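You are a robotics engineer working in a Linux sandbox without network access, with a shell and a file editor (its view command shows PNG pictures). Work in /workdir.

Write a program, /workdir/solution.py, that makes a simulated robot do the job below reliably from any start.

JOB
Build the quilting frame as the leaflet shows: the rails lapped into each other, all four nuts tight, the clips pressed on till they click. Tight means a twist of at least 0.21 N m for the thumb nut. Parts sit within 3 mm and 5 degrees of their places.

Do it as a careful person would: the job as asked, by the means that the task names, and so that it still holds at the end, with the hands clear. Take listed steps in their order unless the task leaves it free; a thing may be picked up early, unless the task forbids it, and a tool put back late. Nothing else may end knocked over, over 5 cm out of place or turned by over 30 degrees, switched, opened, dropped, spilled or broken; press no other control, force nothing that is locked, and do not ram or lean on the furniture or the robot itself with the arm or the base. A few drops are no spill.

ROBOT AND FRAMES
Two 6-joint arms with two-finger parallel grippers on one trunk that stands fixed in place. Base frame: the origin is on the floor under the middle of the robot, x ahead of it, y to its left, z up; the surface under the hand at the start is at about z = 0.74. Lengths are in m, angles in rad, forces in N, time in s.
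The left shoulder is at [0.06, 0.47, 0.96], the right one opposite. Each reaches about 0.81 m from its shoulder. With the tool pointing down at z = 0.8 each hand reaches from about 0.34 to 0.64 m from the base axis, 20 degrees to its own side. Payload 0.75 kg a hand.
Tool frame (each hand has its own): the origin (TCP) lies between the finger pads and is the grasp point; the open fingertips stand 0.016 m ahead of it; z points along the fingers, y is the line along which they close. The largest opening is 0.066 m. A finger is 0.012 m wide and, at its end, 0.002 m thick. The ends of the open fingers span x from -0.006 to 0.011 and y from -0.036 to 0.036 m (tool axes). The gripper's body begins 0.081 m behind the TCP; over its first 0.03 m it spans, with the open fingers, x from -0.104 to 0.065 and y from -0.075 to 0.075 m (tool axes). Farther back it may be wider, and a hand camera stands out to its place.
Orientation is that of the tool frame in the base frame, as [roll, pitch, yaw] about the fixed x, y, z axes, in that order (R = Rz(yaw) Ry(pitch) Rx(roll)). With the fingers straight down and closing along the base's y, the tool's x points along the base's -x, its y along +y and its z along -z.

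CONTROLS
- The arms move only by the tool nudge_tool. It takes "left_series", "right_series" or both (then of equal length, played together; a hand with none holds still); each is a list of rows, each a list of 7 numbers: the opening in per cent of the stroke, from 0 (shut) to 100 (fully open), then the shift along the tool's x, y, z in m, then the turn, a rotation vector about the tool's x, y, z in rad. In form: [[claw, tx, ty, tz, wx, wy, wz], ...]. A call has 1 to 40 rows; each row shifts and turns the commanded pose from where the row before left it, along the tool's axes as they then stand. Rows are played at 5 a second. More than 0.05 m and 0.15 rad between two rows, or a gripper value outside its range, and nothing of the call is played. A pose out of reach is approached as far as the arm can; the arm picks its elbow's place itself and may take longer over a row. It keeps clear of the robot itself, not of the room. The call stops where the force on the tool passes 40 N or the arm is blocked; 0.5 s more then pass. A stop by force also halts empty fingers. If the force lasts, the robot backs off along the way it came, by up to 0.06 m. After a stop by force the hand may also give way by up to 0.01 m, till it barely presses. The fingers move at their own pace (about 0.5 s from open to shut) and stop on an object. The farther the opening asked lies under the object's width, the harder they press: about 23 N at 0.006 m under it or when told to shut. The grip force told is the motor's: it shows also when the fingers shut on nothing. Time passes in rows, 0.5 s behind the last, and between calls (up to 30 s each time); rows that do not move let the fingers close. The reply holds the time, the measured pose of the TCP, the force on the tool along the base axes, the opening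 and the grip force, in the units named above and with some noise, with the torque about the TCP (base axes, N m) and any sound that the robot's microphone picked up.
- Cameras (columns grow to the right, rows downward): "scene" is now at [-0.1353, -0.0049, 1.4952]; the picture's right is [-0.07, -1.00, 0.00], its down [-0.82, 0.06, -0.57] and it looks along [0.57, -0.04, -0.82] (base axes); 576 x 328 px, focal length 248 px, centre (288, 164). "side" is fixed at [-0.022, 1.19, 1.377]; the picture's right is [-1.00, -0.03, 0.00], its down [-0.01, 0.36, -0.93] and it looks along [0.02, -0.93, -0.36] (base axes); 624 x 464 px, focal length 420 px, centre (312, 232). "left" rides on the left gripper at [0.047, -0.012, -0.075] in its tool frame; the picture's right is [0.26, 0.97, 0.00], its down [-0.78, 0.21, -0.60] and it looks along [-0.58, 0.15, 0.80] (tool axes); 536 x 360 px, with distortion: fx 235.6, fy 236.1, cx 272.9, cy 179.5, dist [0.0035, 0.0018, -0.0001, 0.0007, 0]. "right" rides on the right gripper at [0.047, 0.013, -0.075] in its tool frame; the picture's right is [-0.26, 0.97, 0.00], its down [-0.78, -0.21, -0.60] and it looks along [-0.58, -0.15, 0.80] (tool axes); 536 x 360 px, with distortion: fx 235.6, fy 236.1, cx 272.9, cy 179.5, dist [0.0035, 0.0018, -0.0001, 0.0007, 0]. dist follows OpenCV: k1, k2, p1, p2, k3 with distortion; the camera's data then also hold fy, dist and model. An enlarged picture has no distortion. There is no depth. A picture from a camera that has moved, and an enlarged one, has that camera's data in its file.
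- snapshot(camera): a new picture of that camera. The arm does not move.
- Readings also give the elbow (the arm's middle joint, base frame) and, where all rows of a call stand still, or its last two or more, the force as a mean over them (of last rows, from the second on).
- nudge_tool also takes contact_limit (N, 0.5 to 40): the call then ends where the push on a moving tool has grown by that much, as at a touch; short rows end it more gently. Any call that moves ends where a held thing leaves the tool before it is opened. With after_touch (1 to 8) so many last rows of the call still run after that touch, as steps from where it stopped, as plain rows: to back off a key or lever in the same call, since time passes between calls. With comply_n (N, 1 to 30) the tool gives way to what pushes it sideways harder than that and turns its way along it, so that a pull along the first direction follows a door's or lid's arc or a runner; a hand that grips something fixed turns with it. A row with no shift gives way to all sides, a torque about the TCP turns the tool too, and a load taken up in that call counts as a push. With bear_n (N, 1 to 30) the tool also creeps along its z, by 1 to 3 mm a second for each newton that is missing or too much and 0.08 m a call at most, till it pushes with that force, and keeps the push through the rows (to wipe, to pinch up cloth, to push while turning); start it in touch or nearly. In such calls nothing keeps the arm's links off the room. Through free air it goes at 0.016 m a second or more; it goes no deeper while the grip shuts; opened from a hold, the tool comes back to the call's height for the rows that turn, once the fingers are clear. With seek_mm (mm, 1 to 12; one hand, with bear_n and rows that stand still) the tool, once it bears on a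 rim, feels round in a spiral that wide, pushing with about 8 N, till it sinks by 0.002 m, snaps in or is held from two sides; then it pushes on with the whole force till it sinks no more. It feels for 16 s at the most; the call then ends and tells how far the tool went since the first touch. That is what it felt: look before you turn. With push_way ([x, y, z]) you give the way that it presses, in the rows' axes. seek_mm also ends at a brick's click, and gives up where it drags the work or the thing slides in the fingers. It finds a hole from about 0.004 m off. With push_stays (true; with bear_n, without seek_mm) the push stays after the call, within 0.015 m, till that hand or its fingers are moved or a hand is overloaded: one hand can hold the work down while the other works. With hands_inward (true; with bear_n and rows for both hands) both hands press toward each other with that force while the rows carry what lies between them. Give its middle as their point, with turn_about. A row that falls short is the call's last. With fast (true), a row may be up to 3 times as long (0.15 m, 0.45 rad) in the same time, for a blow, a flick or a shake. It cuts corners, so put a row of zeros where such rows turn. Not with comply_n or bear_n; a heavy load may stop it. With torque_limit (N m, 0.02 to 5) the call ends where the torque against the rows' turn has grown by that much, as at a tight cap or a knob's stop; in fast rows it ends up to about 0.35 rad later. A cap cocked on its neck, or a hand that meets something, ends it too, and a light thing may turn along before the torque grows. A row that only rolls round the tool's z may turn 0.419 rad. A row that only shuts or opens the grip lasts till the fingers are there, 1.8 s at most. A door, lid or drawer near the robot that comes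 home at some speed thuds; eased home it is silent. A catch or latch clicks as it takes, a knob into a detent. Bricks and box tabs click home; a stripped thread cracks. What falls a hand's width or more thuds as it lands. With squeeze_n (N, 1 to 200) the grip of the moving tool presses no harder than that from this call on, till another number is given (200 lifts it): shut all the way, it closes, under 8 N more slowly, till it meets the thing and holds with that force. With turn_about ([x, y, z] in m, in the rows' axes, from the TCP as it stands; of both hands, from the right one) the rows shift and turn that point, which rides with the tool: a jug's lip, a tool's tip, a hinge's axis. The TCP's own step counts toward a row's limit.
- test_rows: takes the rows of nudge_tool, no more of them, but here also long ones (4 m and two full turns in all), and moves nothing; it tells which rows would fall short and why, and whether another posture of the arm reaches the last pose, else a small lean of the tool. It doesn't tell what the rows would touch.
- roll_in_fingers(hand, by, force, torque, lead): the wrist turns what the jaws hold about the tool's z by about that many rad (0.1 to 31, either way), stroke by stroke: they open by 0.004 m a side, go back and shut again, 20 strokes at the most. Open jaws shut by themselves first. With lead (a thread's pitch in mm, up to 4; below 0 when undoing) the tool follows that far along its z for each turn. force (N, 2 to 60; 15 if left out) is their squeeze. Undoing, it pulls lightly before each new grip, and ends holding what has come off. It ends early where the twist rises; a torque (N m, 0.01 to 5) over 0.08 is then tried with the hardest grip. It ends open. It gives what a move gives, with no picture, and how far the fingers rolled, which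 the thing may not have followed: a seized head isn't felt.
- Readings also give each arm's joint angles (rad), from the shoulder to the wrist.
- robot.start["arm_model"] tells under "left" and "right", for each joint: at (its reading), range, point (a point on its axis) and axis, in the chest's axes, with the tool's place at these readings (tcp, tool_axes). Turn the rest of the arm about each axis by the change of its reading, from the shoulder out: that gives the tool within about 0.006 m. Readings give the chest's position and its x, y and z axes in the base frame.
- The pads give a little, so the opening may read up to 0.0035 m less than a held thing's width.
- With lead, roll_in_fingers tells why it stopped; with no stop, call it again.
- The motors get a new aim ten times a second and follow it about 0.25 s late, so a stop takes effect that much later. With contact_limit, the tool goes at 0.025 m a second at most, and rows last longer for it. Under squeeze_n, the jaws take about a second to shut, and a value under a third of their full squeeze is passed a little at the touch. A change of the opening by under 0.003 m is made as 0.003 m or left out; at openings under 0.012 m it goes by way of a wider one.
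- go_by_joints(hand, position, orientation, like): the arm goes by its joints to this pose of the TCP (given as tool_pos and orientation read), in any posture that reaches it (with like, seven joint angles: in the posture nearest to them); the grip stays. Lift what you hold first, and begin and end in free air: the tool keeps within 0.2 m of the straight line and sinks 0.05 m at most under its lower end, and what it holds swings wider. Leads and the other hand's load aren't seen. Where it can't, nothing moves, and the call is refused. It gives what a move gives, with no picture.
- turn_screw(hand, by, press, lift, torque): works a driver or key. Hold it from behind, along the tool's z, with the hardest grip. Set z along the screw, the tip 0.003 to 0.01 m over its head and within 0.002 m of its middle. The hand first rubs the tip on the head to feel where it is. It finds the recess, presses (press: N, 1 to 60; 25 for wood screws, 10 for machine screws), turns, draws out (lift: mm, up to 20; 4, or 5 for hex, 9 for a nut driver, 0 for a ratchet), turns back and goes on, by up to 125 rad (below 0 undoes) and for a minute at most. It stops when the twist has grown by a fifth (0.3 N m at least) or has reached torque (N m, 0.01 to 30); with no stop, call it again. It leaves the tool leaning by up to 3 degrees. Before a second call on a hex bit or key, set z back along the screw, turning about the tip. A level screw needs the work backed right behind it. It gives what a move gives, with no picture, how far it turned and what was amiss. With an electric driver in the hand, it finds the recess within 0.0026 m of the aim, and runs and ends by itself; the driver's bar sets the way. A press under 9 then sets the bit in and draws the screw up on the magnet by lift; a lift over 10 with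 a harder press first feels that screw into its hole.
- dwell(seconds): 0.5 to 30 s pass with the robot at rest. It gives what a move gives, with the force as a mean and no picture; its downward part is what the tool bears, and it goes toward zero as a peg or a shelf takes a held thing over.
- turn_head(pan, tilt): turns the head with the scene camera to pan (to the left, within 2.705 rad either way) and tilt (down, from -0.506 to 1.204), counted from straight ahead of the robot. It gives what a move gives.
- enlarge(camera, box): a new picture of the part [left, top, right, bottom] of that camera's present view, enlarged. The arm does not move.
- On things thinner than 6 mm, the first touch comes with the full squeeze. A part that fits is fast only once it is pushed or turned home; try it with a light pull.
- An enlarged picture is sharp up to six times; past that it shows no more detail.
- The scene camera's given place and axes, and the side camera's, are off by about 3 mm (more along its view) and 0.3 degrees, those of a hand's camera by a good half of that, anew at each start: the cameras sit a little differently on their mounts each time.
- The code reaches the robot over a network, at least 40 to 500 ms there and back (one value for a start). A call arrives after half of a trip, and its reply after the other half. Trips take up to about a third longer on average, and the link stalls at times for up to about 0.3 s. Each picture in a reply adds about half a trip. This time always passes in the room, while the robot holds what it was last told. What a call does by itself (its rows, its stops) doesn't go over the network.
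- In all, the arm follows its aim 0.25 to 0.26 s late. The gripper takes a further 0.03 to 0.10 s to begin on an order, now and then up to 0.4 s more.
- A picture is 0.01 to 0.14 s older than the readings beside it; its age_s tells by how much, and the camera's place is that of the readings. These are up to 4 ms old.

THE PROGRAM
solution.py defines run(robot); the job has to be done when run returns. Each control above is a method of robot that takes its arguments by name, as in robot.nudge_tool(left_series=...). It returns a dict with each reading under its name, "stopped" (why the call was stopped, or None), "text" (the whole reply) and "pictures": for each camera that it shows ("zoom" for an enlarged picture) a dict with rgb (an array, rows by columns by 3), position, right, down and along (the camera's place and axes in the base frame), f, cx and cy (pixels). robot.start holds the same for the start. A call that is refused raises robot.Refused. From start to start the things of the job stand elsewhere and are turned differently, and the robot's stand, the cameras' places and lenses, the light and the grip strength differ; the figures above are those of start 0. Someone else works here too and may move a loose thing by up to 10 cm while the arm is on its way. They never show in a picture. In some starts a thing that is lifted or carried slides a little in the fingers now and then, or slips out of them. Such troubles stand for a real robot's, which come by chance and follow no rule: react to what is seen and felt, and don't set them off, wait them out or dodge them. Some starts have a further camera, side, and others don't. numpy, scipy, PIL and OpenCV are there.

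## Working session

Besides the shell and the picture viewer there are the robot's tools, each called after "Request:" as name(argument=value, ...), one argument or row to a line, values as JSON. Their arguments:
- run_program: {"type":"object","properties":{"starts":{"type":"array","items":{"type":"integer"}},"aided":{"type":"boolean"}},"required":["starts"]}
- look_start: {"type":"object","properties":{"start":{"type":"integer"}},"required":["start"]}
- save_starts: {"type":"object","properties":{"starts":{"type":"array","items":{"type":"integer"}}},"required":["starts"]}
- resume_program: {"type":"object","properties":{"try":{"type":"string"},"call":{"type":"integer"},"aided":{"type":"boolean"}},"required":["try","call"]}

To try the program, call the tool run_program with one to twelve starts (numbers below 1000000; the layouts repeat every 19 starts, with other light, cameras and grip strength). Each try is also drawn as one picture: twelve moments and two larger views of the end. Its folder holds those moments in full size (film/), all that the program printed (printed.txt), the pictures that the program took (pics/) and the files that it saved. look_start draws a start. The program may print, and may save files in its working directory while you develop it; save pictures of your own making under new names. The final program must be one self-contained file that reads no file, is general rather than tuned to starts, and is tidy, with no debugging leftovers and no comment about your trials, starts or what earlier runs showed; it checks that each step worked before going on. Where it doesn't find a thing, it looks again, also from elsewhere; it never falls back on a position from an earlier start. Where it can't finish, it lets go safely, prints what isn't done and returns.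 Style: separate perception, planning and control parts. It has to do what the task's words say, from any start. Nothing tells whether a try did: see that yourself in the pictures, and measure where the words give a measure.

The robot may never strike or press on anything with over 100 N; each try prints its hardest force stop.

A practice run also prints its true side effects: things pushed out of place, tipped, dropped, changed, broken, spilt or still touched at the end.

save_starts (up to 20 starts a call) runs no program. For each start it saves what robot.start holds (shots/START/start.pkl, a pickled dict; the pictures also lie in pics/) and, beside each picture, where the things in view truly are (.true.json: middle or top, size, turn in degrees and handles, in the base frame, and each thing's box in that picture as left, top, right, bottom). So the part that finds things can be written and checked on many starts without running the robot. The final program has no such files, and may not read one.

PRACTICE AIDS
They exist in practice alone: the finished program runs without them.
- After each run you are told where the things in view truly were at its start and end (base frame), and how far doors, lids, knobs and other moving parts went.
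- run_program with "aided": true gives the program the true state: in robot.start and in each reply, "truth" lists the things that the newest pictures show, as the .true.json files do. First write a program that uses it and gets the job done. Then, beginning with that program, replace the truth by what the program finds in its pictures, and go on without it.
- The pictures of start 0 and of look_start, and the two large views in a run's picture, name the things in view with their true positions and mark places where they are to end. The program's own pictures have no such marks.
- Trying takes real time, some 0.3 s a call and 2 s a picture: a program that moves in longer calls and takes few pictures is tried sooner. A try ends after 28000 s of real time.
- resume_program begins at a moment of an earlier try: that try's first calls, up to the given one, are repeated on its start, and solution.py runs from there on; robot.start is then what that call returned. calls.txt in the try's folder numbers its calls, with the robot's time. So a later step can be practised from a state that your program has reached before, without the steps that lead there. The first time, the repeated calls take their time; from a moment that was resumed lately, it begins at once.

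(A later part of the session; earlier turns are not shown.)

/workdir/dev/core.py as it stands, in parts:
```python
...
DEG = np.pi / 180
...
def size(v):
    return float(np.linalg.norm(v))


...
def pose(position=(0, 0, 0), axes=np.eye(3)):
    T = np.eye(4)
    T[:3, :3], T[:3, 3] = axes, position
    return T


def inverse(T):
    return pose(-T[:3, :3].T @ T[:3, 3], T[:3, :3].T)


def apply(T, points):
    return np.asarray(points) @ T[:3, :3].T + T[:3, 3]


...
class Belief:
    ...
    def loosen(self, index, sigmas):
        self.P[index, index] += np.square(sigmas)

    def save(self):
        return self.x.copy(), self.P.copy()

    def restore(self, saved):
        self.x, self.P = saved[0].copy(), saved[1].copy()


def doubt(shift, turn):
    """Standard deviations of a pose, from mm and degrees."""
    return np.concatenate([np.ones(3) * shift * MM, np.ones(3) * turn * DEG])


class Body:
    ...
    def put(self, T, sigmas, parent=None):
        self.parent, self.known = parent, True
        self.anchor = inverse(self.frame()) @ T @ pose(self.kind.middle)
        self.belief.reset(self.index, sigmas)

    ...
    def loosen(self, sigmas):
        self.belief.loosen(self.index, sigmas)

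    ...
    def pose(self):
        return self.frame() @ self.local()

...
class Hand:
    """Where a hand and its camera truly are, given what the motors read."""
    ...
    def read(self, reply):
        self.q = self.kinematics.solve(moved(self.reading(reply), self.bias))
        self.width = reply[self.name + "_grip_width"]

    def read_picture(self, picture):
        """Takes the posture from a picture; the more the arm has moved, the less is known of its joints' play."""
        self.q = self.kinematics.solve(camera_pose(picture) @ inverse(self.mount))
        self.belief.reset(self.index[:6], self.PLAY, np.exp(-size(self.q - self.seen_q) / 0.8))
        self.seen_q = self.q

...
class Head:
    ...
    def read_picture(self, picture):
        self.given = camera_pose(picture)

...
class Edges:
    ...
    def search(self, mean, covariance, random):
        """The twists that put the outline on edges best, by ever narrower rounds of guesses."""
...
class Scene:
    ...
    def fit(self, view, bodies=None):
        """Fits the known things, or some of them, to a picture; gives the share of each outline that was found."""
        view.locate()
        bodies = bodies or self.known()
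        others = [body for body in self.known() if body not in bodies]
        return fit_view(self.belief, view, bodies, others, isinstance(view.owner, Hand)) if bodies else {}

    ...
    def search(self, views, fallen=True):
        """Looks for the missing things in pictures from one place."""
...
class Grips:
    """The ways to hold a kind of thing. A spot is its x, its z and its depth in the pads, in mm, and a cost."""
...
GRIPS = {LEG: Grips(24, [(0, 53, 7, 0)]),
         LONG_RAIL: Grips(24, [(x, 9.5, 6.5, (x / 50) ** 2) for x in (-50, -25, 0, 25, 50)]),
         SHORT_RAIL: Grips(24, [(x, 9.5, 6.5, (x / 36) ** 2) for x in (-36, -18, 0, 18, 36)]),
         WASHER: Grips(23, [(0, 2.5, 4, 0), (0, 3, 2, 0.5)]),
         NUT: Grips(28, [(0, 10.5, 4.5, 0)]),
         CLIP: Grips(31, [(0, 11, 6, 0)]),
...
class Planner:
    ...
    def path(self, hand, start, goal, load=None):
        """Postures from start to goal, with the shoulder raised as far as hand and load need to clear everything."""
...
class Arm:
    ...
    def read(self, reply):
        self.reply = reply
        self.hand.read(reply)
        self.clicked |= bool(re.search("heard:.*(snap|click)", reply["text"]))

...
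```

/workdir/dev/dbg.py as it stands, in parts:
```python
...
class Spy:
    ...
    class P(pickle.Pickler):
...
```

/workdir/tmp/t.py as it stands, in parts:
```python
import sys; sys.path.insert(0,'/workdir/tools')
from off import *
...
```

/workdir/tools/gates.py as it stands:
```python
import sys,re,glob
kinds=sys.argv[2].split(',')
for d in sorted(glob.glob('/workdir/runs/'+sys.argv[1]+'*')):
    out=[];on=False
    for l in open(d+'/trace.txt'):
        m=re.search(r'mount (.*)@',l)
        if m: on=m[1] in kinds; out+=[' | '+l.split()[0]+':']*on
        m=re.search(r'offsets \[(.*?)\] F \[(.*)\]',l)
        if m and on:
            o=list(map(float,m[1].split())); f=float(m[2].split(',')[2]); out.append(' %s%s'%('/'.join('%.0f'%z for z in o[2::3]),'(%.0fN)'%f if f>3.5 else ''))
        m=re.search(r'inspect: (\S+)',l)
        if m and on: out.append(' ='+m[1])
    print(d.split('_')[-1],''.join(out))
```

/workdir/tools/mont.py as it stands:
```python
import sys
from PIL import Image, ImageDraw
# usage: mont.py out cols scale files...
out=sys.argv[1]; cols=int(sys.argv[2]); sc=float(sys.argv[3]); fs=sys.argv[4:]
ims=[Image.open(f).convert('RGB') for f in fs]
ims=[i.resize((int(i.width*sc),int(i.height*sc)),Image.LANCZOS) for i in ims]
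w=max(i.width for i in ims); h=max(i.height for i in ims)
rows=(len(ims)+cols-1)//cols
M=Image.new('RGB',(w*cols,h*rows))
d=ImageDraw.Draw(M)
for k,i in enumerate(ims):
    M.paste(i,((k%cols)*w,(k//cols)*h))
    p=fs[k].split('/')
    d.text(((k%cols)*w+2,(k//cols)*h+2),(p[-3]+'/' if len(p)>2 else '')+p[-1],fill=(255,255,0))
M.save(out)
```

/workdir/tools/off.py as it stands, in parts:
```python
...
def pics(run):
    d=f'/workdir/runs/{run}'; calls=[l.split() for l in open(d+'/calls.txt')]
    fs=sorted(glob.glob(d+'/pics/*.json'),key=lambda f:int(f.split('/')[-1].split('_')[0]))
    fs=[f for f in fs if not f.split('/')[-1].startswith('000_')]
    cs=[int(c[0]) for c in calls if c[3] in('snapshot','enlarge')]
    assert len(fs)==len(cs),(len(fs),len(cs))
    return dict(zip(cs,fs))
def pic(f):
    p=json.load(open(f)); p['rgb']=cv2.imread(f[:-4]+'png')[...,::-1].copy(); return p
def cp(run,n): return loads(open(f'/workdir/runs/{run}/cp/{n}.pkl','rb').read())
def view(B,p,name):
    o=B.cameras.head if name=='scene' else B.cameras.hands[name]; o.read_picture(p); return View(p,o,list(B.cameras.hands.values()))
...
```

View /workdir/tmp/a.png

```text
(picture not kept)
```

```bash
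cd /workdir
python3 - <<'EOF'
import os,glob
d='runs/029_start2'; t={int(l.split()[0]):float(l.split()[1]) for l in open(d+'/calls.txt')}
c=sorted(int(f[:-4]) for f in os.listdir(d+'/cp')); m=[os.path.getmtime(f'{d}/cp/{n}.pkl') for n in c]
print([(int(t[n]),int(x-m[0])) for n,x in zip(c,m)])
EOF
ps aux --sort=-%cpu | head -4 | cut -c1-150
```

```text
[(202, 0), (259, 52), (307, 92), (374, 164), (432, 222), (546, 309), (611, 360), (729, 563), (846, 771), (907, 840), (951, 903), (995, 963), (1038, 1008), (1090, 1080), (1462, 1865), (1521, 1915), (2075, 2987), (2135, 3108), (2167, 3137), (2210, 3183), (2451, 3811), (2490, 3859), (2798, 4531), (2851, 4614), (2912, 4700), (2968, 4777), (3033, 4855)]
USER       PID %CPU %MEM    VSZ   RSS TTY      STAT START   TIME COMMAND
root      5122  0.3  0.0      0     0 ?        I    09:39   0:26 [kdamond.0]
root         1  0.3  0.3  65432 13716 ?        S<Ll 05:21   1:11 /process_api --firecracker-init --addr 0.0.0.0:2024 --max-ws-buffer-size 32768 --bloc
```

```bash
cd /workdir; awk '$1>=186' runs/029_start1/trace.txt | grep -v "^  File\|^    " | cut -c1-150 | tail -12; grep "File" runs/029_start1/trace.txt | cut -d, -f3 | tr -d '\n'; echo; echo ---- start10 washer; awk '$1>=634 && $1<=662' runs/029_start10/trace.txt | cut -c1-150;  grep -m1 "approach washer" runs/029_start10/trace.txt | cut -c1-100
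```

```text
 195  369  settle: 0.51
 196  370  offsets [ 1.6  0.3 94.2] F [-0.6, -1.2, 12.6]
 198  372  look ba9 lo5 lo9 sh9 le8 le9 cl9 th9 wa9 | leg7 [ 0.6  0.   0.4 -0.   2.4  0.4] s0.13
 200  372  fit scene ba7 le9 le9 cl9 cl9 wa9 [ 0.2  0.  -0.3  0.   0.1  0. ]
 200  372  fit left ba9 le9 cl9 cl9 cl9 cl9 [ 0.1  0.  -0.3  0.  -0.1  0.2]
 202  375  settle: 0.57
 203  377  offsets [-0.5 -0.9 89. ] F [0.0, 0.2, 1.4]
 204  379  offsets [-0.6 -0.2 71.4] F [0.0, -0.2, 2.3]
 210  387   fit right ba9 lo8 lo8 sh5 sh7 le9 cl9 wa9 
 210  387 Traceback (most recent call last):
numpy.linalg.LinAlgError: SVD did not converge
 210  387 END cpu 21 rss 376
 in run in build in persist in cp in fill in g in mount in g in inspect in find_on_base in fit in fit in fit_view in search in svd in _raise_linalgerror_svd_nonconvergence
---- start10 washer
 634  879  look ba8 lo9 le8 le9 le5 cl9 cl7 cl9 th9 th9 th9 wa8 wa9 | washer18 [ 0.1 -0.1  0.5 -0.7  2.9  0.4] s-0.50
 634  879 pick: in hand [ 0.2 -0.1 -0.1 -0.7  3.   0.4]
 634  879 mount washer@[110. -75.] 
 636  887  look ba9 sh9 wa8 | washer18 [-0.1 -0.1  0.3 -0.2  1.   0.1] s-0.26 | base0 [-0.  0.  0.  0.  0.  0.] s0.02
 637  887  look ba8 lo7 sh9 wa7
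 637  887  offsets [-1.7  1.7 36.9] F [-4.6, -4.7, 0.7]
 639  889  look ba9 lo9 sh9 wa8 | washer18 [-0.2 -0.1  0.4 -0.   0.3  0. ] s-0.25
 641  889  fit scene ba9 lo9 sh8 le9 le5 
 641  889  fit left ba9 lo8 sh9 sh9 le9 le9 cl9 cl9 cl7 th9 th9 wa9 [ 0.9  0.1 -1.8  0.2 -1.4 -0.1]
 646  894  settle: 0.66
 647  896  offsets [ 1.7 -0.6 17.5] F [-0.3, -1.0, 2.3]
 649  897  look ba9 lo9 sh9 wa8 | washer18 [-0.1 -0.   0.2 -0.   1.5  0. ] s-0.39
 651  897  fit scene ba9 lo9 sh8 le9 le5 
 651  897  fit left ba8 lo8 sh9 sh9 le5 le9 cl9 cl9 cl8 th9 th9 th9 wa2 [ 0. -0. -0.  0.  0. -0.]
 654  900  settle: 0.65
 655  902  offsets [ 1.3 -1.3 16. ] F [0.3, -0.9, 2.7]
 657  905  ! ['heard: thud'] [-1.5, -0.3, 0.6]
 661  907   fit right ba8 lo9 sh9 wa5 
 661  907   fit scene ba9 lo9 lo9 sh9 le9 le6 wa6 
 661  907   fit left ba8 lo8 sh9 sh9 le9 le9 cl9 cl9 cl8 th9 th8 th9 th9 wa5 
 661  907   fit right ba8 lo9 sh9 wa5 
 661  907   fit scene ba8 lo9 lo9 sh8 le9 le6 wa1 
 661  907   fit left ba8 lo8 sh9 sh9 le9 le9 cl9 cl9 cl8 th9 th8 th9 th9 wa0 
 661  907  inspect: -4.0 
 661  907 == fill washer@[110.  75.]
 661  907  approach washer20  right tilt 28 at [ 516.2 -216.4  757.3] up [-0.4  0.1 57. ]
 622  865  approach washer18  right tilt 46 at [ 516.3 -324.4  757.3] up [-0.3  0.3 57. ]
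```

```bash
cd /workdir; echo ---- start4; awk '$1>=1580 && $1<=1628' runs/029_start4/trace.txt | cut -c1-140; awk '$1>=1593 && $1<=1600' runs/029_start4/moves.txt | cut -c1-150; echo ---- start2; awk '$1>=886 && $1<=1175' runs/029_start2/trace.txt | grep -E "twist|approach|!|TROUB" | cut -c1-210
```

```text
---- start4
1581 2750  look ba9 lo9 sh9 th9 wa9 | base0 [ 0.4  0.  -0.  -0.  -0.  -0. ] s-0.29
1584 2755  settle: 1.88
1589 2772  look ba9 lo9 sh9 th9 wa8 | base0 [-0.3 -0.   0.   0.   0.   0.1] s-0.21
1591 2772  fit scene ba9 lo9 lo9 sh9 le9 le9 th9 wa9 
1591 2772  fit left ba9 lo9 lo9 sh9 le8 le9 cl9 cl9 th8 wa9 
1594 2778  settle: 2.00
1596 2786  ! ['stopped in row 17 (right hand): the held thing left the tool; the commanded'] [-1.5, 1.5, 1.1]
1600 2793  look ba3 lo5 sh2 th3 wa5 | base0 [-0.8  0.6  0.  -0.   0.  -0. ] 
1600 2793  TROUBLE the base isn't seen where it should be
1600 2793 recover 
1603 2798  survey 
1610 2807    fit scene cl8 cl6 cl7 cl8 
1610 2807    fit scene ba4 lo7 lo8 sh2 le4 le1 cl6 cl6 cl9 th2 wa3 wa1 
1610 2807    fit scene  
1610 2807    fit scene ba9 lo9 cl7 cl7 cl7 cl7 th9 
1610 2807    fit scene ba5 lo9 lo9 sh2 le9 le6 cl7 cl9 th2 th2 wa0 wa1 
1610 2807    fit scene  
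1610 2807   survey: known 21 base [447.3 -73.4 750.3] 1.3 fallen []
1610 2807 == fill thumb nut@[-110.   75.]
1610 2807 == tighten thumb nut@[-110.   75.]
1610 2807 tighten thumb nut@[-110.   75.] 
1611 2813  approach thumb nut13  right tilt 0 at [336.   -1.  849.4] up [ 0.2 -0.  57. ]
1614 2823   look ba4 lo9 lo6 sh2 cl9 th1 | thumb nut13 [0. 0. 0. 0. 0. 0.] s0.08
1614 2823   TROUBLE the thumb nut isn't seen where it should be
1614 2823 recover 
1615 2825  survey 
1623 2835    fit scene cl8 cl7 cl7 cl8 
1623 2835    fit scene ba5 lo8 lo9 sh2 le5 le1 cl6 cl7 cl9 th5 wa1 wa0 
1623 2835    fit scene  
1623 2835    fit scene ba9 lo9 cl7 cl7 cl7 cl8 th9 
1623 2835    fit scene ba4 lo9 lo9 sh2 le9 le0 cl7 cl9 th2 th2 wa0 wa0 
1623 2835    fit scene  
1623 2835   survey: known 21 base [447.  -73.4 750.3] 1.3 fallen []
1623 2835 == fill thumb nut@[-110.   75.]
1623 2835 == tighten thumb nut@[-110.   75.]
1623 2835 tighten thumb nut@[-110.   75.] 
1624 2841  approach thumb nut13  right tilt 0 at [335.8  -0.9 848. ] up [ 0.2 -0.  57. ]
1627 2851   look ba4 lo9 lo4 sh3 cl9 th1 | thumb nut13 [0. 0. 0. 0. 0. 0.] s0.19
1627 2851   TROUBLE the thumb nut isn't seen where it should be
1627 2851 recover 
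1628 2852  survey 
1593 2776 r rows1  p[0.3327, -0.0131, 0.8626] F[-2.8, -4.6, 0.8] T[0.1, -0.08, -0.01] w0.0418 g0.1 
1594 2778 r rows2  p[0.3337, -0.0121, 0.8649] F[2.2, 3.5, -1.4] T[-0.08, 0.03, 0.0] w0.0418 g0.1 
1595 2780 r rows2 {'squeeze_n': 14} p[0.3331, -0.0115, 0.8655] F[2.1, 4.0, -0.5] T[-0.05, 0.01, 0.0] w0.0267 g12.1 
1596 2786 r rows25 {'torque_limit': 0.12} p[0.3232, 0.001, 0.8649] F[-1.5, 1.5, 1.1] T[0.07, -0.01, -0.01] w0.0 g20.5 ['stopped in row 17 (right hand)
1598 2788 r rows2  p[0.3232, 0.0011, 0.8646] F[-2.1, -1.0, -0.9] T[0.02, -0.04, 0.03] w0.0423 g0.1 
1599 2793 r rows17  p[0.3127, -0.0001, 0.8669] F[-5.7, 0.0, 0.3] T[0.04, 0.0, -0.16] w0.0418 g0.0 
---- start2
 890 1520  approach thumb nut14  right tilt 20 at [ 487.  -106.7  856. ] up [ 0.1 -0.  57. ]
1131 2060  TROUBLE the nut doesn't get tight
1142 2077  approach thumb nut14  right tilt 10 at [ 484.6 -113.2  848.5] up [ 0.1 -0.  57. ]
1160 2114  ! ['stopped in row 5 (right hand): the torque grew by the amount asked; the com'] [-2.8, -3.2, 0.4]
```

```bash
cd /workdir; rm -f tmp/a.png; python3 tools/mont.py tmp/a.png 3 1 runs/029_start4/ov/{1589,1591,1600}.jpg runs/029_start10/ov/{0639,0641,0651}.jpg; awk '$1>=1500 && $1<=1596' runs/029_start4/moves.txt | grep rows25 | cut -c1-120 | tail -8;  awk '$1>=1040 && $1<=1185' runs/029_start2/moves.txt | grep -E "torque_l" | cut -c1-135; awk '$1>=1160 && $1<=1191' runs/029_start2/trace.txt | cut -c1-120;  awk '$1>=1168 && $1<=1191' runs/029_start2/moves.txt | cut -c1-120 | awk 'NR%2'
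```

```text
1522 2579 r rows25 {'torque_limit': 0.12} p[0.3397, -0.0051, 0.8722] F[1.5, 3.6, 2.9] T[-0.07, 0.04, 0.02] w0.0267 g12.2
1527 2596 r rows25 {'torque_limit': 0.12} p[0.3399, -0.0051, 0.8734] F[0.8, 1.8, 4.9] T[0.0, 0.02, 0.04] w0.0267 g12.8 
1540 2632 r rows25 {'torque_limit': 0.12} p[0.3395, -0.0052, 0.8725] F[0.5, -0.1, 4.2] T[0.0, 0.08, 0.06] w0.0267 g12.3 
1556 2683 r rows25 {'torque_limit': 0.12} p[0.3392, -0.0058, 0.8694] F[-1.0, -0.5, 2.0] T[0.11, 0.01, 0.05] w0.0267 g12.
1570 2720 r rows25 {'torque_limit': 0.12} p[0.3393, -0.0064, 0.8686] F[2.0, 3.0, 0.1] T[-0.04, -0.15, -0.01] w0.0267 g12
1578 2743 r rows25 {'torque_limit': 0.12} p[0.3366, -0.0061, 0.8694] F[-0.2, -0.4, 5.8] T[-0.09, 0.11, 0.06] w0.0267 g12
1586 2764 r rows25 {'torque_limit': 0.12} p[0.3385, -0.0058, 0.8653] F[4.6, 8.8, 4.1] T[-0.16, -0.02, 0.13] w0.0267 g12.
1596 2786 r rows25 {'torque_limit': 0.12} p[0.3232, 0.001, 0.8649] F[-1.5, 1.5, 1.1] T[0.07, -0.01, -0.01] w0.0 g20.5 ['
1041 1857 r rows17 {'torque_limit': 0.12} p[0.4809, -0.1193, 0.86] F[-2.3, -3.3, 1.3] T[0.09, -0.05, 0.19] w0.0276 g14.8 
1047 1871 r rows17 {'torque_limit': 0.12} p[0.4838, -0.1206, 0.8602] F[-3.2, -4.2, 1.9] T[0.11, -0.08, 0.2] w0.0273 g14.8 
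1053 1886 r rows17 {'torque_limit': 0.12} p[0.4819, -0.1199, 0.8604] F[-3.0, -3.1, 1.3] T[0.1, -0.08, 0.18] w0.0273 g14.8 
1060 1900 r rows17 {'torque_limit': 0.12} p[0.4815, -0.1199, 0.8598] F[-2.8, -4.0, 1.5] T[0.08, -0.05, 0.2] w0.0273 g14.2 
1067 1917 r rows16 {'torque_limit': 0.12} p[0.482, -0.1206, 0.8604] F[-2.8, -4.4, 1.0] T[0.08, -0.04, 0.2] w0.0273 g14.7 
1073 1931 r rows17 {'torque_limit': 0.12} p[0.4842, -0.1216, 0.8601] F[-0.2, -3.5, 2.5] T[-0.02, -0.01, 0.15] w0.0273 g13.9 
1078 1944 r rows17 {'torque_limit': 0.12} p[0.4809, -0.1208, 0.8605] F[-2.9, -4.9, 1.0] T[0.04, -0.07, 0.17] w0.0273 g14.3 
1085 1958 r rows17 {'torque_limit': 0.12} p[0.4808, -0.1207, 0.8606] F[-3.1, -3.7, 0.0] T[0.18, -0.08, 0.17] w0.0273 g14.2 
1090 1970 r rows17 {'torque_limit': 0.12} p[0.4834, -0.1218, 0.8607] F[-1.2, -3.2, 0.2] T[0.06, -0.05, 0.19] w0.0273 g14.2 
1096 1984 r rows17 {'torque_limit': 0.12} p[0.4818, -0.1213, 0.8609] F[-1.8, -3.7, 0.8] T[0.11, -0.06, 0.22] w0.0273 g14.1 
1101 1996 r rows17 {'torque_limit': 0.12} p[0.4807, -0.1205, 0.8615] F[-2.3, -3.5, 1.3] T[0.06, -0.02, 0.17] w0.0273 g14.4 
1108 2010 r rows17 {'torque_limit': 0.12} p[0.4813, -0.1211, 0.8616] F[-3.3, -4.1, 1.8] T[0.02, -0.06, 0.17] w0.0273 g14.0 
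1116 2027 r rows17 {'torque_limit': 0.12} p[0.482, -0.122, 0.8609] F[-1.8, -3.7, -0.4] T[0.1, -0.03, 0.19] w0.0273 g14.0 
1121 2040 r rows17 {'torque_limit': 0.12} p[0.4817, -0.1214, 0.8614] F[-1.9, -3.9, -1.0] T[0.1, -0.08, 0.17] w0.0273 g14.1 
1126 2054 r rows17 {'torque_limit': 0.12} p[0.4849, -0.1224, 0.862] F[-0.8, -3.0, 0.1] T[0.06, -0.06, 0.2] w0.0273 g13.7 
1154 2102 r rows17 {'torque_limit': 0.12} p[0.4849, -0.1192, 0.862] F[-4.0, -4.3, -0.6] T[0.14, -0.05, 0.18] w0.0273 g14.5 
1160 2114 r rows16 {'torque_limit': 0.12} p[0.4839, -0.1159, 0.868] F[-2.8, -3.2, 0.4] T[0.02, -0.06, -0.04] w0.0268 g12.1 ['stopped in
1160 2114  ! ['stopped in row 5 (right hand): the torque grew by the amount asked; the com'] [-2.8, -3.2, 0.4]
1164 2118  look ba9 lo9 lo9 sh9 le9 le9 th9 th8 wa8 wa9 | base0 [ 0.1  0.1 -0.  -0.   0.  -0. ] s-0.01
1166 2118  fit scene ba9 lo9 lo9 sh9 le9 le9 th7 th9 wa8 
1166 2118  fit left ba9 lo9 lo9 sh7 le9 th9 th8 wa9 wa9 
1168 2121  settle: 0.81
1178 2132  twist: 0.38 [-0.0, 0.31, 0.24, 0.21, 0.13, 0.15, 0.26, 0.35, 0.4] arc 17 z -0.2 true-belief [-3.   2.8  0.4] 
1180 2135 == fill thumb nut@[-110.   75.]
1180 2135  approach thumb nut16  right tilt 0 at [ 490.7 -330.   755.7] up [ 0.4 -0.2 57. ]
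1182 2140   look th8 th9 | thumb nut16 [ 0. -0. -0. -0. -0. -1.] s-0.37
1184 2142   look th9 th8 | thumb nut16 [ 0.  -0.  -0.  -0.   0.  -1.5] s-0.18
1186 2144   look th9 th9 | thumb nut16 [ 0.  -0.  -0.  -0.   0.  -1.2] s-0.13
1187 2145   settle: 0.35
1188 2147   settle: 0.83
1190 2151  ! ['stopped in row 7 (right hand): the held thing left the tool; the commanded '] [0.3, -0.4, -2.7]
1191 2152  TROUBLE the thumb nut has left the fingers
1191 2152 recover 
1168 2121 r rows1  p[0.4836, -0.1141, 0.8686] F[6.1, 3.5, -0.2] T[-0.1, 0.07, 0.03] w0.0416 g0.0 
1170 2124 r rows2 {'squeeze_n': 200} p[0.4841, -0.1151, 0.8691] F[2.7, 2.3, -0.5] T[0.09, 0.12, 0.0] w0.0268 g33.7 
1172 2126 r rows1  p[0.4841, -0.1148, 0.8687] F[7.2, 3.7, 0.5] T[-0.11, 0.22, 0.25] w0.027 g33.1 
1174 2128 r rows1  p[0.484, -0.1162, 0.8683] F[6.6, 4.2, 0.3] T[-0.03, 0.14, 0.13] w0.0268 g32.7 
1176 2130 r rows1  p[0.4836, -0.1172, 0.8679] F[4.5, 2.6, 0.2] T[0.0, 0.16, 0.26] w0.0265 g33.2 
1178 2132 r rows1  p[0.4837, -0.1169, 0.8676] F[3.7, 1.4, -0.4] T[-0.09, 0.22, 0.4] w0.0265 g32.8 
1180 2135 r rows5  p[0.4813, -0.1231, 0.9118] F[1.1, 0.7, -1.8] T[0.03, -0.05, -0.02] w0.0403 g0.0 
1183 2142 r rows2  p[0.4908, -0.33, 0.8294] F[0.5, -0.5, 2.5] T[-0.03, 0.09, 0.02] w0.066 g0.1 
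1187 2145 r rows1  p[0.4903, -0.3304, 0.7964] F[0.5, -0.2, 1.9] T[0.01, 0.14, 0.01] w0.0421 g0.0 
1189 2148 r rows2 {'squeeze_n': 200} p[0.4901, -0.3304, 0.7727] F[0.3, 0.6, 6.3] T[0.02, 0.12, 0.0] w0.0263 g32.6 
```

View /workdir/tmp/a.png

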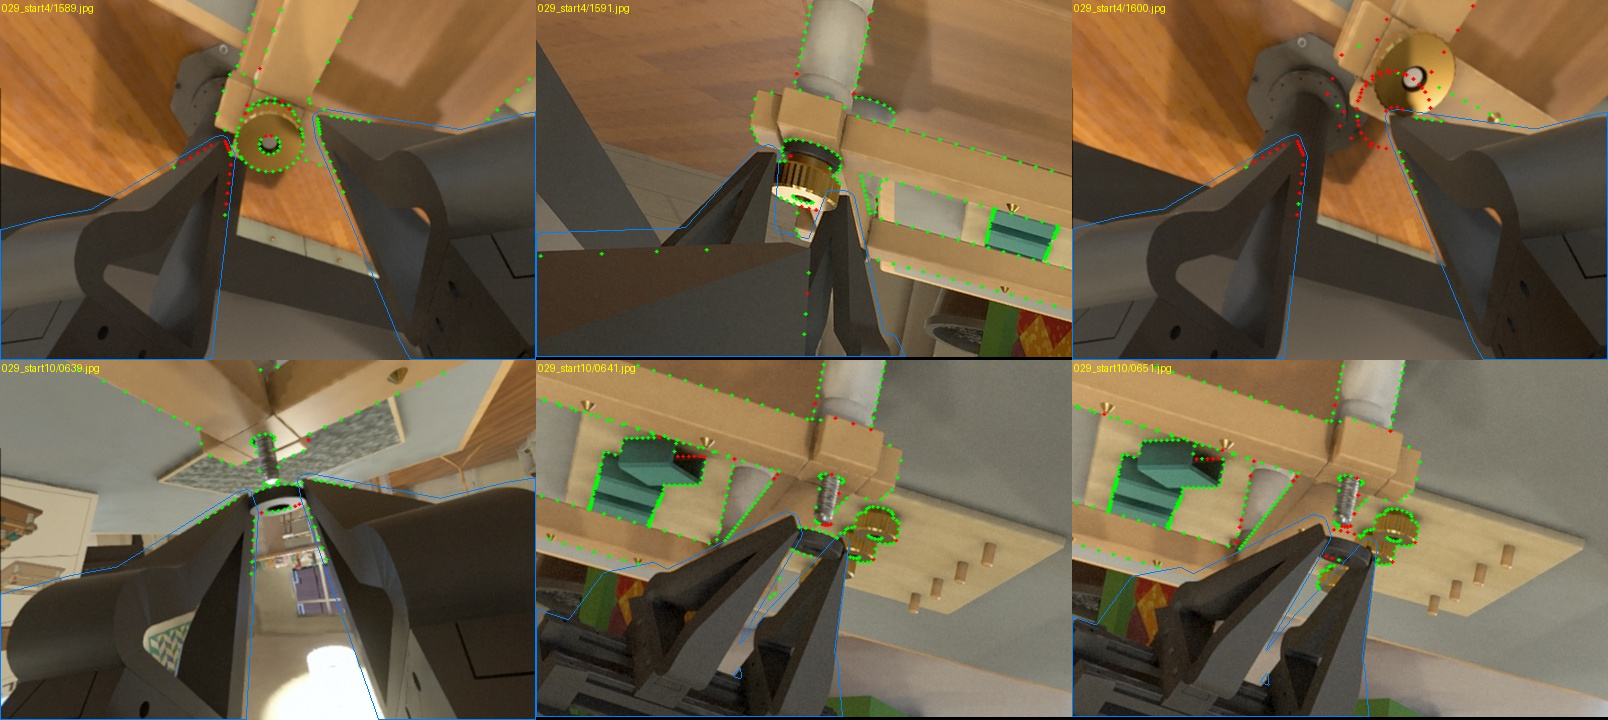

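```bash
cd /workdir; awk '$1>=1572 && $1<=1595' runs/029_start4/moves.txt | cut -c1-260 | sed 's/T\[[^]]*\]//; s/{[^}]*}//'; grep -h "^1596" runs/029_start4/moves.txt | cut -c120-700;  grep -h "^1081" runs/029_start10/moves.txt | cut -c1-500; grep -c . runs/029_start4/moves.txt; grep -h "twist:" runs/029_*/trace.txt | cut -c1-170
```

```text
1572 2728 r rows26  p[0.3344, -0.0117, 0.869] F[3.7, 5.0, -1.0]  w0.0418 g0.0 
1574 2730 r rows2  p[0.3343, -0.0118, 0.8685] F[-2.6, -3.7, -0.7]  w0.0418 g0.0 
1575 2731 r rows1  p[0.334, -0.0113, 0.8672] F[-3.1, -4.4, 0.2]  w0.0418 g0.1 
1576 2732 r rows2  p[0.3346, -0.0095, 0.8702] F[2.9, 4.8, -0.9]  w0.0418 g0.0 
1577 2734 r rows2  p[0.3354, -0.0092, 0.872] F[1.3, 1.5, -0.1]  w0.0267 g12.2 
1578 2743 r rows25  p[0.3366, -0.0061, 0.8694] F[-0.2, -0.4, 5.8]  w0.0267 g12.8 
1579 2744 r rows2  p[0.3382, -0.0071, 0.8687] F[1.0, 1.2, 1.1]  w0.0418 g0.0 
1580 2750 r rows26  p[0.3332, -0.0112, 0.8664] F[1.4, 1.8, -1.9]  w0.0418 g0.1 
1582 2752 r rows2  p[0.3337, -0.0114, 0.8668] F[-2.0, -1.8, 1.1]  w0.0418 g0.0 
1583 2753 r rows1  p[0.3343, -0.0112, 0.8652] F[-2.6, -3.9, 1.0]  w0.0418 g0.1 
1584 2755 r rows2  p[0.334, -0.0115, 0.8656] F[1.5, 0.7, -2.6]  w0.0418 g0.1 
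1585 2756 r rows2  p[0.3337, -0.0109, 0.8671] F[2.8, 4.8, -0.5]  w0.0267 g12.1 
1586 2764 r rows25  p[0.3385, -0.0058, 0.8653] F[4.6, 8.8, 4.1]  w0.0267 g12.5 
1587 2766 r rows2  p[0.3373, -0.0075, 0.8627] F[1.6, 2.0, 0.1]  w0.0418 g0.1 
1588 2772 r rows26  p[0.3319, -0.0127, 0.8659] F[1.0, 2.9, -1.2]  w0.0418 g0.2 
1592 2775 r rows2  p[0.3323, -0.0133, 0.8639] F[-2.5, -2.4, 1.0]  w0.0418 g0.0 
1593 2776 r rows1  p[0.3327, -0.0131, 0.8626] F[-2.8, -4.6, 0.8]  w0.0418 g0.1 
1594 2778 r rows2  p[0.3337, -0.0121, 0.8649] F[2.2, 3.5, -1.4]  w0.0418 g0.1 
1595 2780 r rows2  p[0.3331, -0.0115, 0.8655] F[2.1, 4.0, -0.5]  w0.0267 g12.1 
'stopped in row 17 (right hand): the held thing left the tool; the commanded pose is now the measured one']
1081 1664 l rows2  p[0.3544, 0.0859, 0.8621] F[1.5, -1.2, 0.2] T[0.07, 0.05, 0.01] w0.0405 g0.1 ["left hand out of reach, approached as far as the arm can: row 1 (row 1: the arm can't take that pose from this posture; short by 0.0 m and 0.052 rad)"]
1105
 935 1354  twist: 0.35 [0.04, 0.24, 0.2, 0.14, 0.16, 0.31, 0.35, 0.3, 0.35, 0.43] arc 17 z -0.0 true-belief [-2.9 -2.7 -0.1] z0.841 tilt0 yaw-141.0 
1080 1663  twist: 0.37 [-0.0, 0.27, 0.34, 0.31, 0.18, 0.23, 0.23, 0.1, 0.04, 0.19, 0.28, 0.33, 0.42] arc 25 z 0.0 true-belief [-3.2 -1.9 -0.4] z0.841 tilt0 yaw-102.0 
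1229 1974  twist: 0.34 [0.03, 0.18, 0.16, 0.1, 0.13, 0.23, 0.33, 0.35, 0.4] arc 25 z -0.1  
1387 2262  twist: 0.30 [0.08, 0.27, 0.3, 0.29, 0.24, 0.23, 0.22, 0.17, 0.08, 0.13, 0.25, 0.33, 0.35, 0.4, 0.35, 0.3, 0.24, 0.21, 0.2, 0.12, 0.05, 0.19, 0.25] arc 25 z -0.
1410 2283  twist: 0.35 [0.03, 0.18, 0.31, 0.35, 0.38, 0.31, 0.27, 0.25, 0.19, 0.12, 0.11, 0.09, 0.24, 0.36, 0.42] arc 25 z -0.1 true-belief [-3.7 -1.9 -0.2] z0.841 tilt0 
 852 1459  twist: 0.37 [0.09, 0.46, 0.35, 0.57] arc 17 z 0.2 true-belief [-2.6  2.4 -0.1] z0.841 tilt0 yaw-153.0 
1178 2132  twist: 0.38 [-0.0, 0.31, 0.24, 0.21, 0.13, 0.15, 0.26, 0.35, 0.4] arc 17 z -0.2 true-belief [-3.   2.8  0.4] z0.841 tilt0 yaw-89.0 
1329 2449  twist: 0.35 [-0.02, 0.15, 0.22, 0.17, 0.14, 0.17, 0.28, 0.28, 0.3, 0.37] arc 25 z -0.3  
1483 2796  twist: 0.37 [0.04, 0.31, 0.33, 0.42, 0.32, 0.31, 0.28, 0.18, 0.14, 0.15, 0.25, 0.4, 0.41] arc 25 z -0.4  
1257 2028  twist: 0.37 [0.07, 0.38, 0.37, 0.43, 0.45] arc 9 z 0.2 true-belief [-0.6 -2.1 -0.1] z0.841 tilt0 yaw142.0 
1472 2486  twist: 0.35 [0.1, 0.31, 0.36, 0.39, 0.51] arc 17 z 0.0 true-belief [-1.3 -2.6  0.2] z0.841 tilt0 yaw-84.0 
```

```bash
cd /workdir
cp dev/core.py tmp/core_old.py; cat > tools/mounts.py <<'EOF'
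"""replays the pictures of each mount up to the first side views; prints jumps"""
import sys,re; sys.path.insert(0,'/workdir/tools')
from off import *
def share(r,b): return r.get(b,-1) if isinstance(r,dict) else r.share(b,-1)
rows=[]
for d in sorted(glob.glob('/workdir/runs/'+sys.argv[1]+'*')):
    run=d.split('/')[-1]; P=pics(run); L=open(d+'/trace.txt').read().split('\n'); last=None
    for i,l in enumerate(L):
        if '== fill' in l: c=int(l.split()[0])
        m=re.search(r'approach (\D+)(\d+) +(\w+) tilt (\S+)',l)
        if m: last=m
        if ' mount ' in l:
            n=int(l.split()[0]); seq=[k for k in P if k>=n][:6]
            if [P[k].split('_')[-1][0]=='z' for k in seq]!=[0,0,1,0,1,1]: continue
            B=cp(run,c); S=B.scene; b=next(b for b in S.parts if b.index[0]//6==int(last[2])); h=B.cameras.hands[last[3]]; other='left' if last[3]=='right' else 'right'
            h.width=GRIPS[b.kind].width-.001; B.cameras.hands[other].read_picture(pic(P[seq[5]])); B.cameras.hands[other].width=.066
            v=view(B,pic(P[seq[0]]),h.name); b0=S.belief.save(); tr=[]; t=np.argmin(abs(Grips.TILTS/DEG-int(last[4])))
            for g in GRIPS[b.kind].poses[t::11]:
                S.belief.restore(b0); b.put(h.pose()@inverse(g),doubt([1,.5,1],[1.5,2,1]),h); r=share(S.fit(v),b)
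                tr.append((r-.02*size(S.belief.x[b.index]/doubt(1,2)),b.anchor,S.belief.save()))
            _,b.anchor,a=max(tr,key=first); S.belief.restore(a); pos=[];sh=[];pl=[]
            for k,o in zip(seq[1:],[h.name]*3+['scene',other]):
                if k in(seq[1],seq[3]): b.loosen(doubt([.8,0,.8],[0,1.5,0]))
                sh.append(share(S.fit(view(B,pic(P[k]),o)),b)); pos.append(apply(inverse(S.base.pose())@b.pose(),b.kind.marks)*1e3); pl.append(size(S.belief.x[h.index[:6]]/Hand.PLAY))
            j=[np.linalg.norm(pos[a]-pos[c],axis=1).max() for a,c in((3,2),(4,3),(4,2))]
            rows.append((pl[2],pl[4],*j,sh[3],sh[4]))
            if len(sys.argv)>2 and (pl[2]>3 or j[2]>1.3 or 0<=sh[4]<.6): print(run,n,b.kind.name,last[3],last[4],np.array(rows[-1]))
R=np.array(rows); print(len(R),'rms play own/all, jump scene/side/both',np.sqrt((R[:,:5]**2).mean(0)),'max',R[:,:5].max(0),'low shares',((R[:,5:]<.6)&(R[:,5:]>=0)).sum(0))
EOF
time python3 tools/mounts.py 029 v
```

```text
029_start0 256 long rail right -12 [0.52 0.44 2.46 0.64 2.34 0.52 0.74]
029_start0 317 long rail left 35 [1.17 1.63 1.14 0.04 1.12 0.66 0.36]
029_start0 383 short rail right 35 [4.38 3.85 3.01 0.36 3.31 0.55 0.79]
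029_start0 464 short rail right 35 [3.4  2.33 4.29 0.99 4.4  0.83 0.97]
029_start0 606 short rail right 35 [0.79 1.31 1.33 0.5  1.4  1.   1.  ]
029_start0 748 short rail right 35 [4.14 4.14 0.01 2.63 2.63 0.1  0.57]
029_start10 319 short rail right 20 [0.94 1.32 0.28 1.69 1.83 0.96 1.  ]
029_start10 372 short rail left 10 [1.61 2.45 1.99 1.74 3.38 1.   1.  ]
029_start10 471 short rail left 10 [1.13 2.39 3.02 1.95 4.79 1.   1.  ]
029_start10 593 short rail left 10 [1.18 2.48 1.97 2.81 4.49 1.   0.96]
029_start10 634 washer right 46 [ 1.65  1.82  0.02  2.38  2.35 -1.    1.  ]
029_start10 768 thumb nut right 46 [0.63 0.95 0.85 1.05 1.87 0.9  0.93]
029_start10 956 thumb nut right 28 [ 1.99  2.87  0.04  2.27  2.31 -1.    0.72]
029_start10 1242 thumb nut right 10 [ 3.04  3.06  0.03  0.01  0.03 -1.   -1.  ]
029_start10 1492 clip right 28 [1.45 1.99 1.5  0.42 1.85 0.88 0.63]
029_start10 1577 clip right 0 [0.8  2.41 0.86 0.64 1.47 0.92 1.  ]
029_start16 142 leg right 28 [1.61 1.83 1.24 0.29 1.45 0.68 0.91]
029_start2 157 leg right 0 [2.38 2.54 1.63 0.13 1.54 0.96 0.91]
029_start2 274 long rail right 0 [1.9  1.5  2.83 2.98 3.26 1.   0.98]
029_start2 310 long rail left 10 [1.07 1.17 3.47 3.21 3.83 0.98 0.95]
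029_start2 435 short rail left 10 [1.25 2.84 4.02 0.08 3.98 0.98 0.96]
029_start2 656 thumb nut right 35 [ 3.06  2.64  0.09  0.77  0.69 -1.    0.5 ]
029_start2 1497 clip right -25 [2.45 2.16 1.33 0.42 1.34 0.96 0.97]
029_start2 1538 clip right -12 [ 1.59  1.38  0.    1.48  1.47 -1.    0.9 ]
029_start2 1580 clip right 0 [2.07 2.28 0.5  1.57 1.83 0.85 0.85]
029_start4 86 leg right 46 [1.63 1.09 1.01 1.48 2.4  0.69 0.78]
029_start4 150 leg right 10 [3.09 3.08 0.24 0.07 0.21 0.96 1.  ]
029_start4 238 long rail right 10 [3.01 3.14 0.06 4.3  4.26 0.35 0.73]
029_start4 339 short rail right 46 [2.01 1.47 1.89 1.45 2.32 1.   0.97]
029_start4 443 short rail right 46 [2.85 1.59 3.01 1.03 3.26 1.   0.96]
029_start4 544 short rail right 46 [1.32 1.11 1.54 0.79 1.69 0.97 0.98]
029_start4 657 short rail right 46 [1.55 1.26 2.25 0.3  2.24 1.   1.  ]
029_start4 886 washer right 10 [ 1.61  2.35  0.14  1.53  1.58 -1.    1.  ]
029_start4 961 thumb nut right 41 [ 1.37  0.62  0.01  1.39  1.4  -1.    1.  ]
78 rms play own/all, jump scene/side/both [1.8  1.89 1.29 1.15 1.78] max [4.38 4.14 4.29 4.3  4.79] low shares [7 3]
real	0m36.860s
user	0m35.563s
sys	0m0.390s
```

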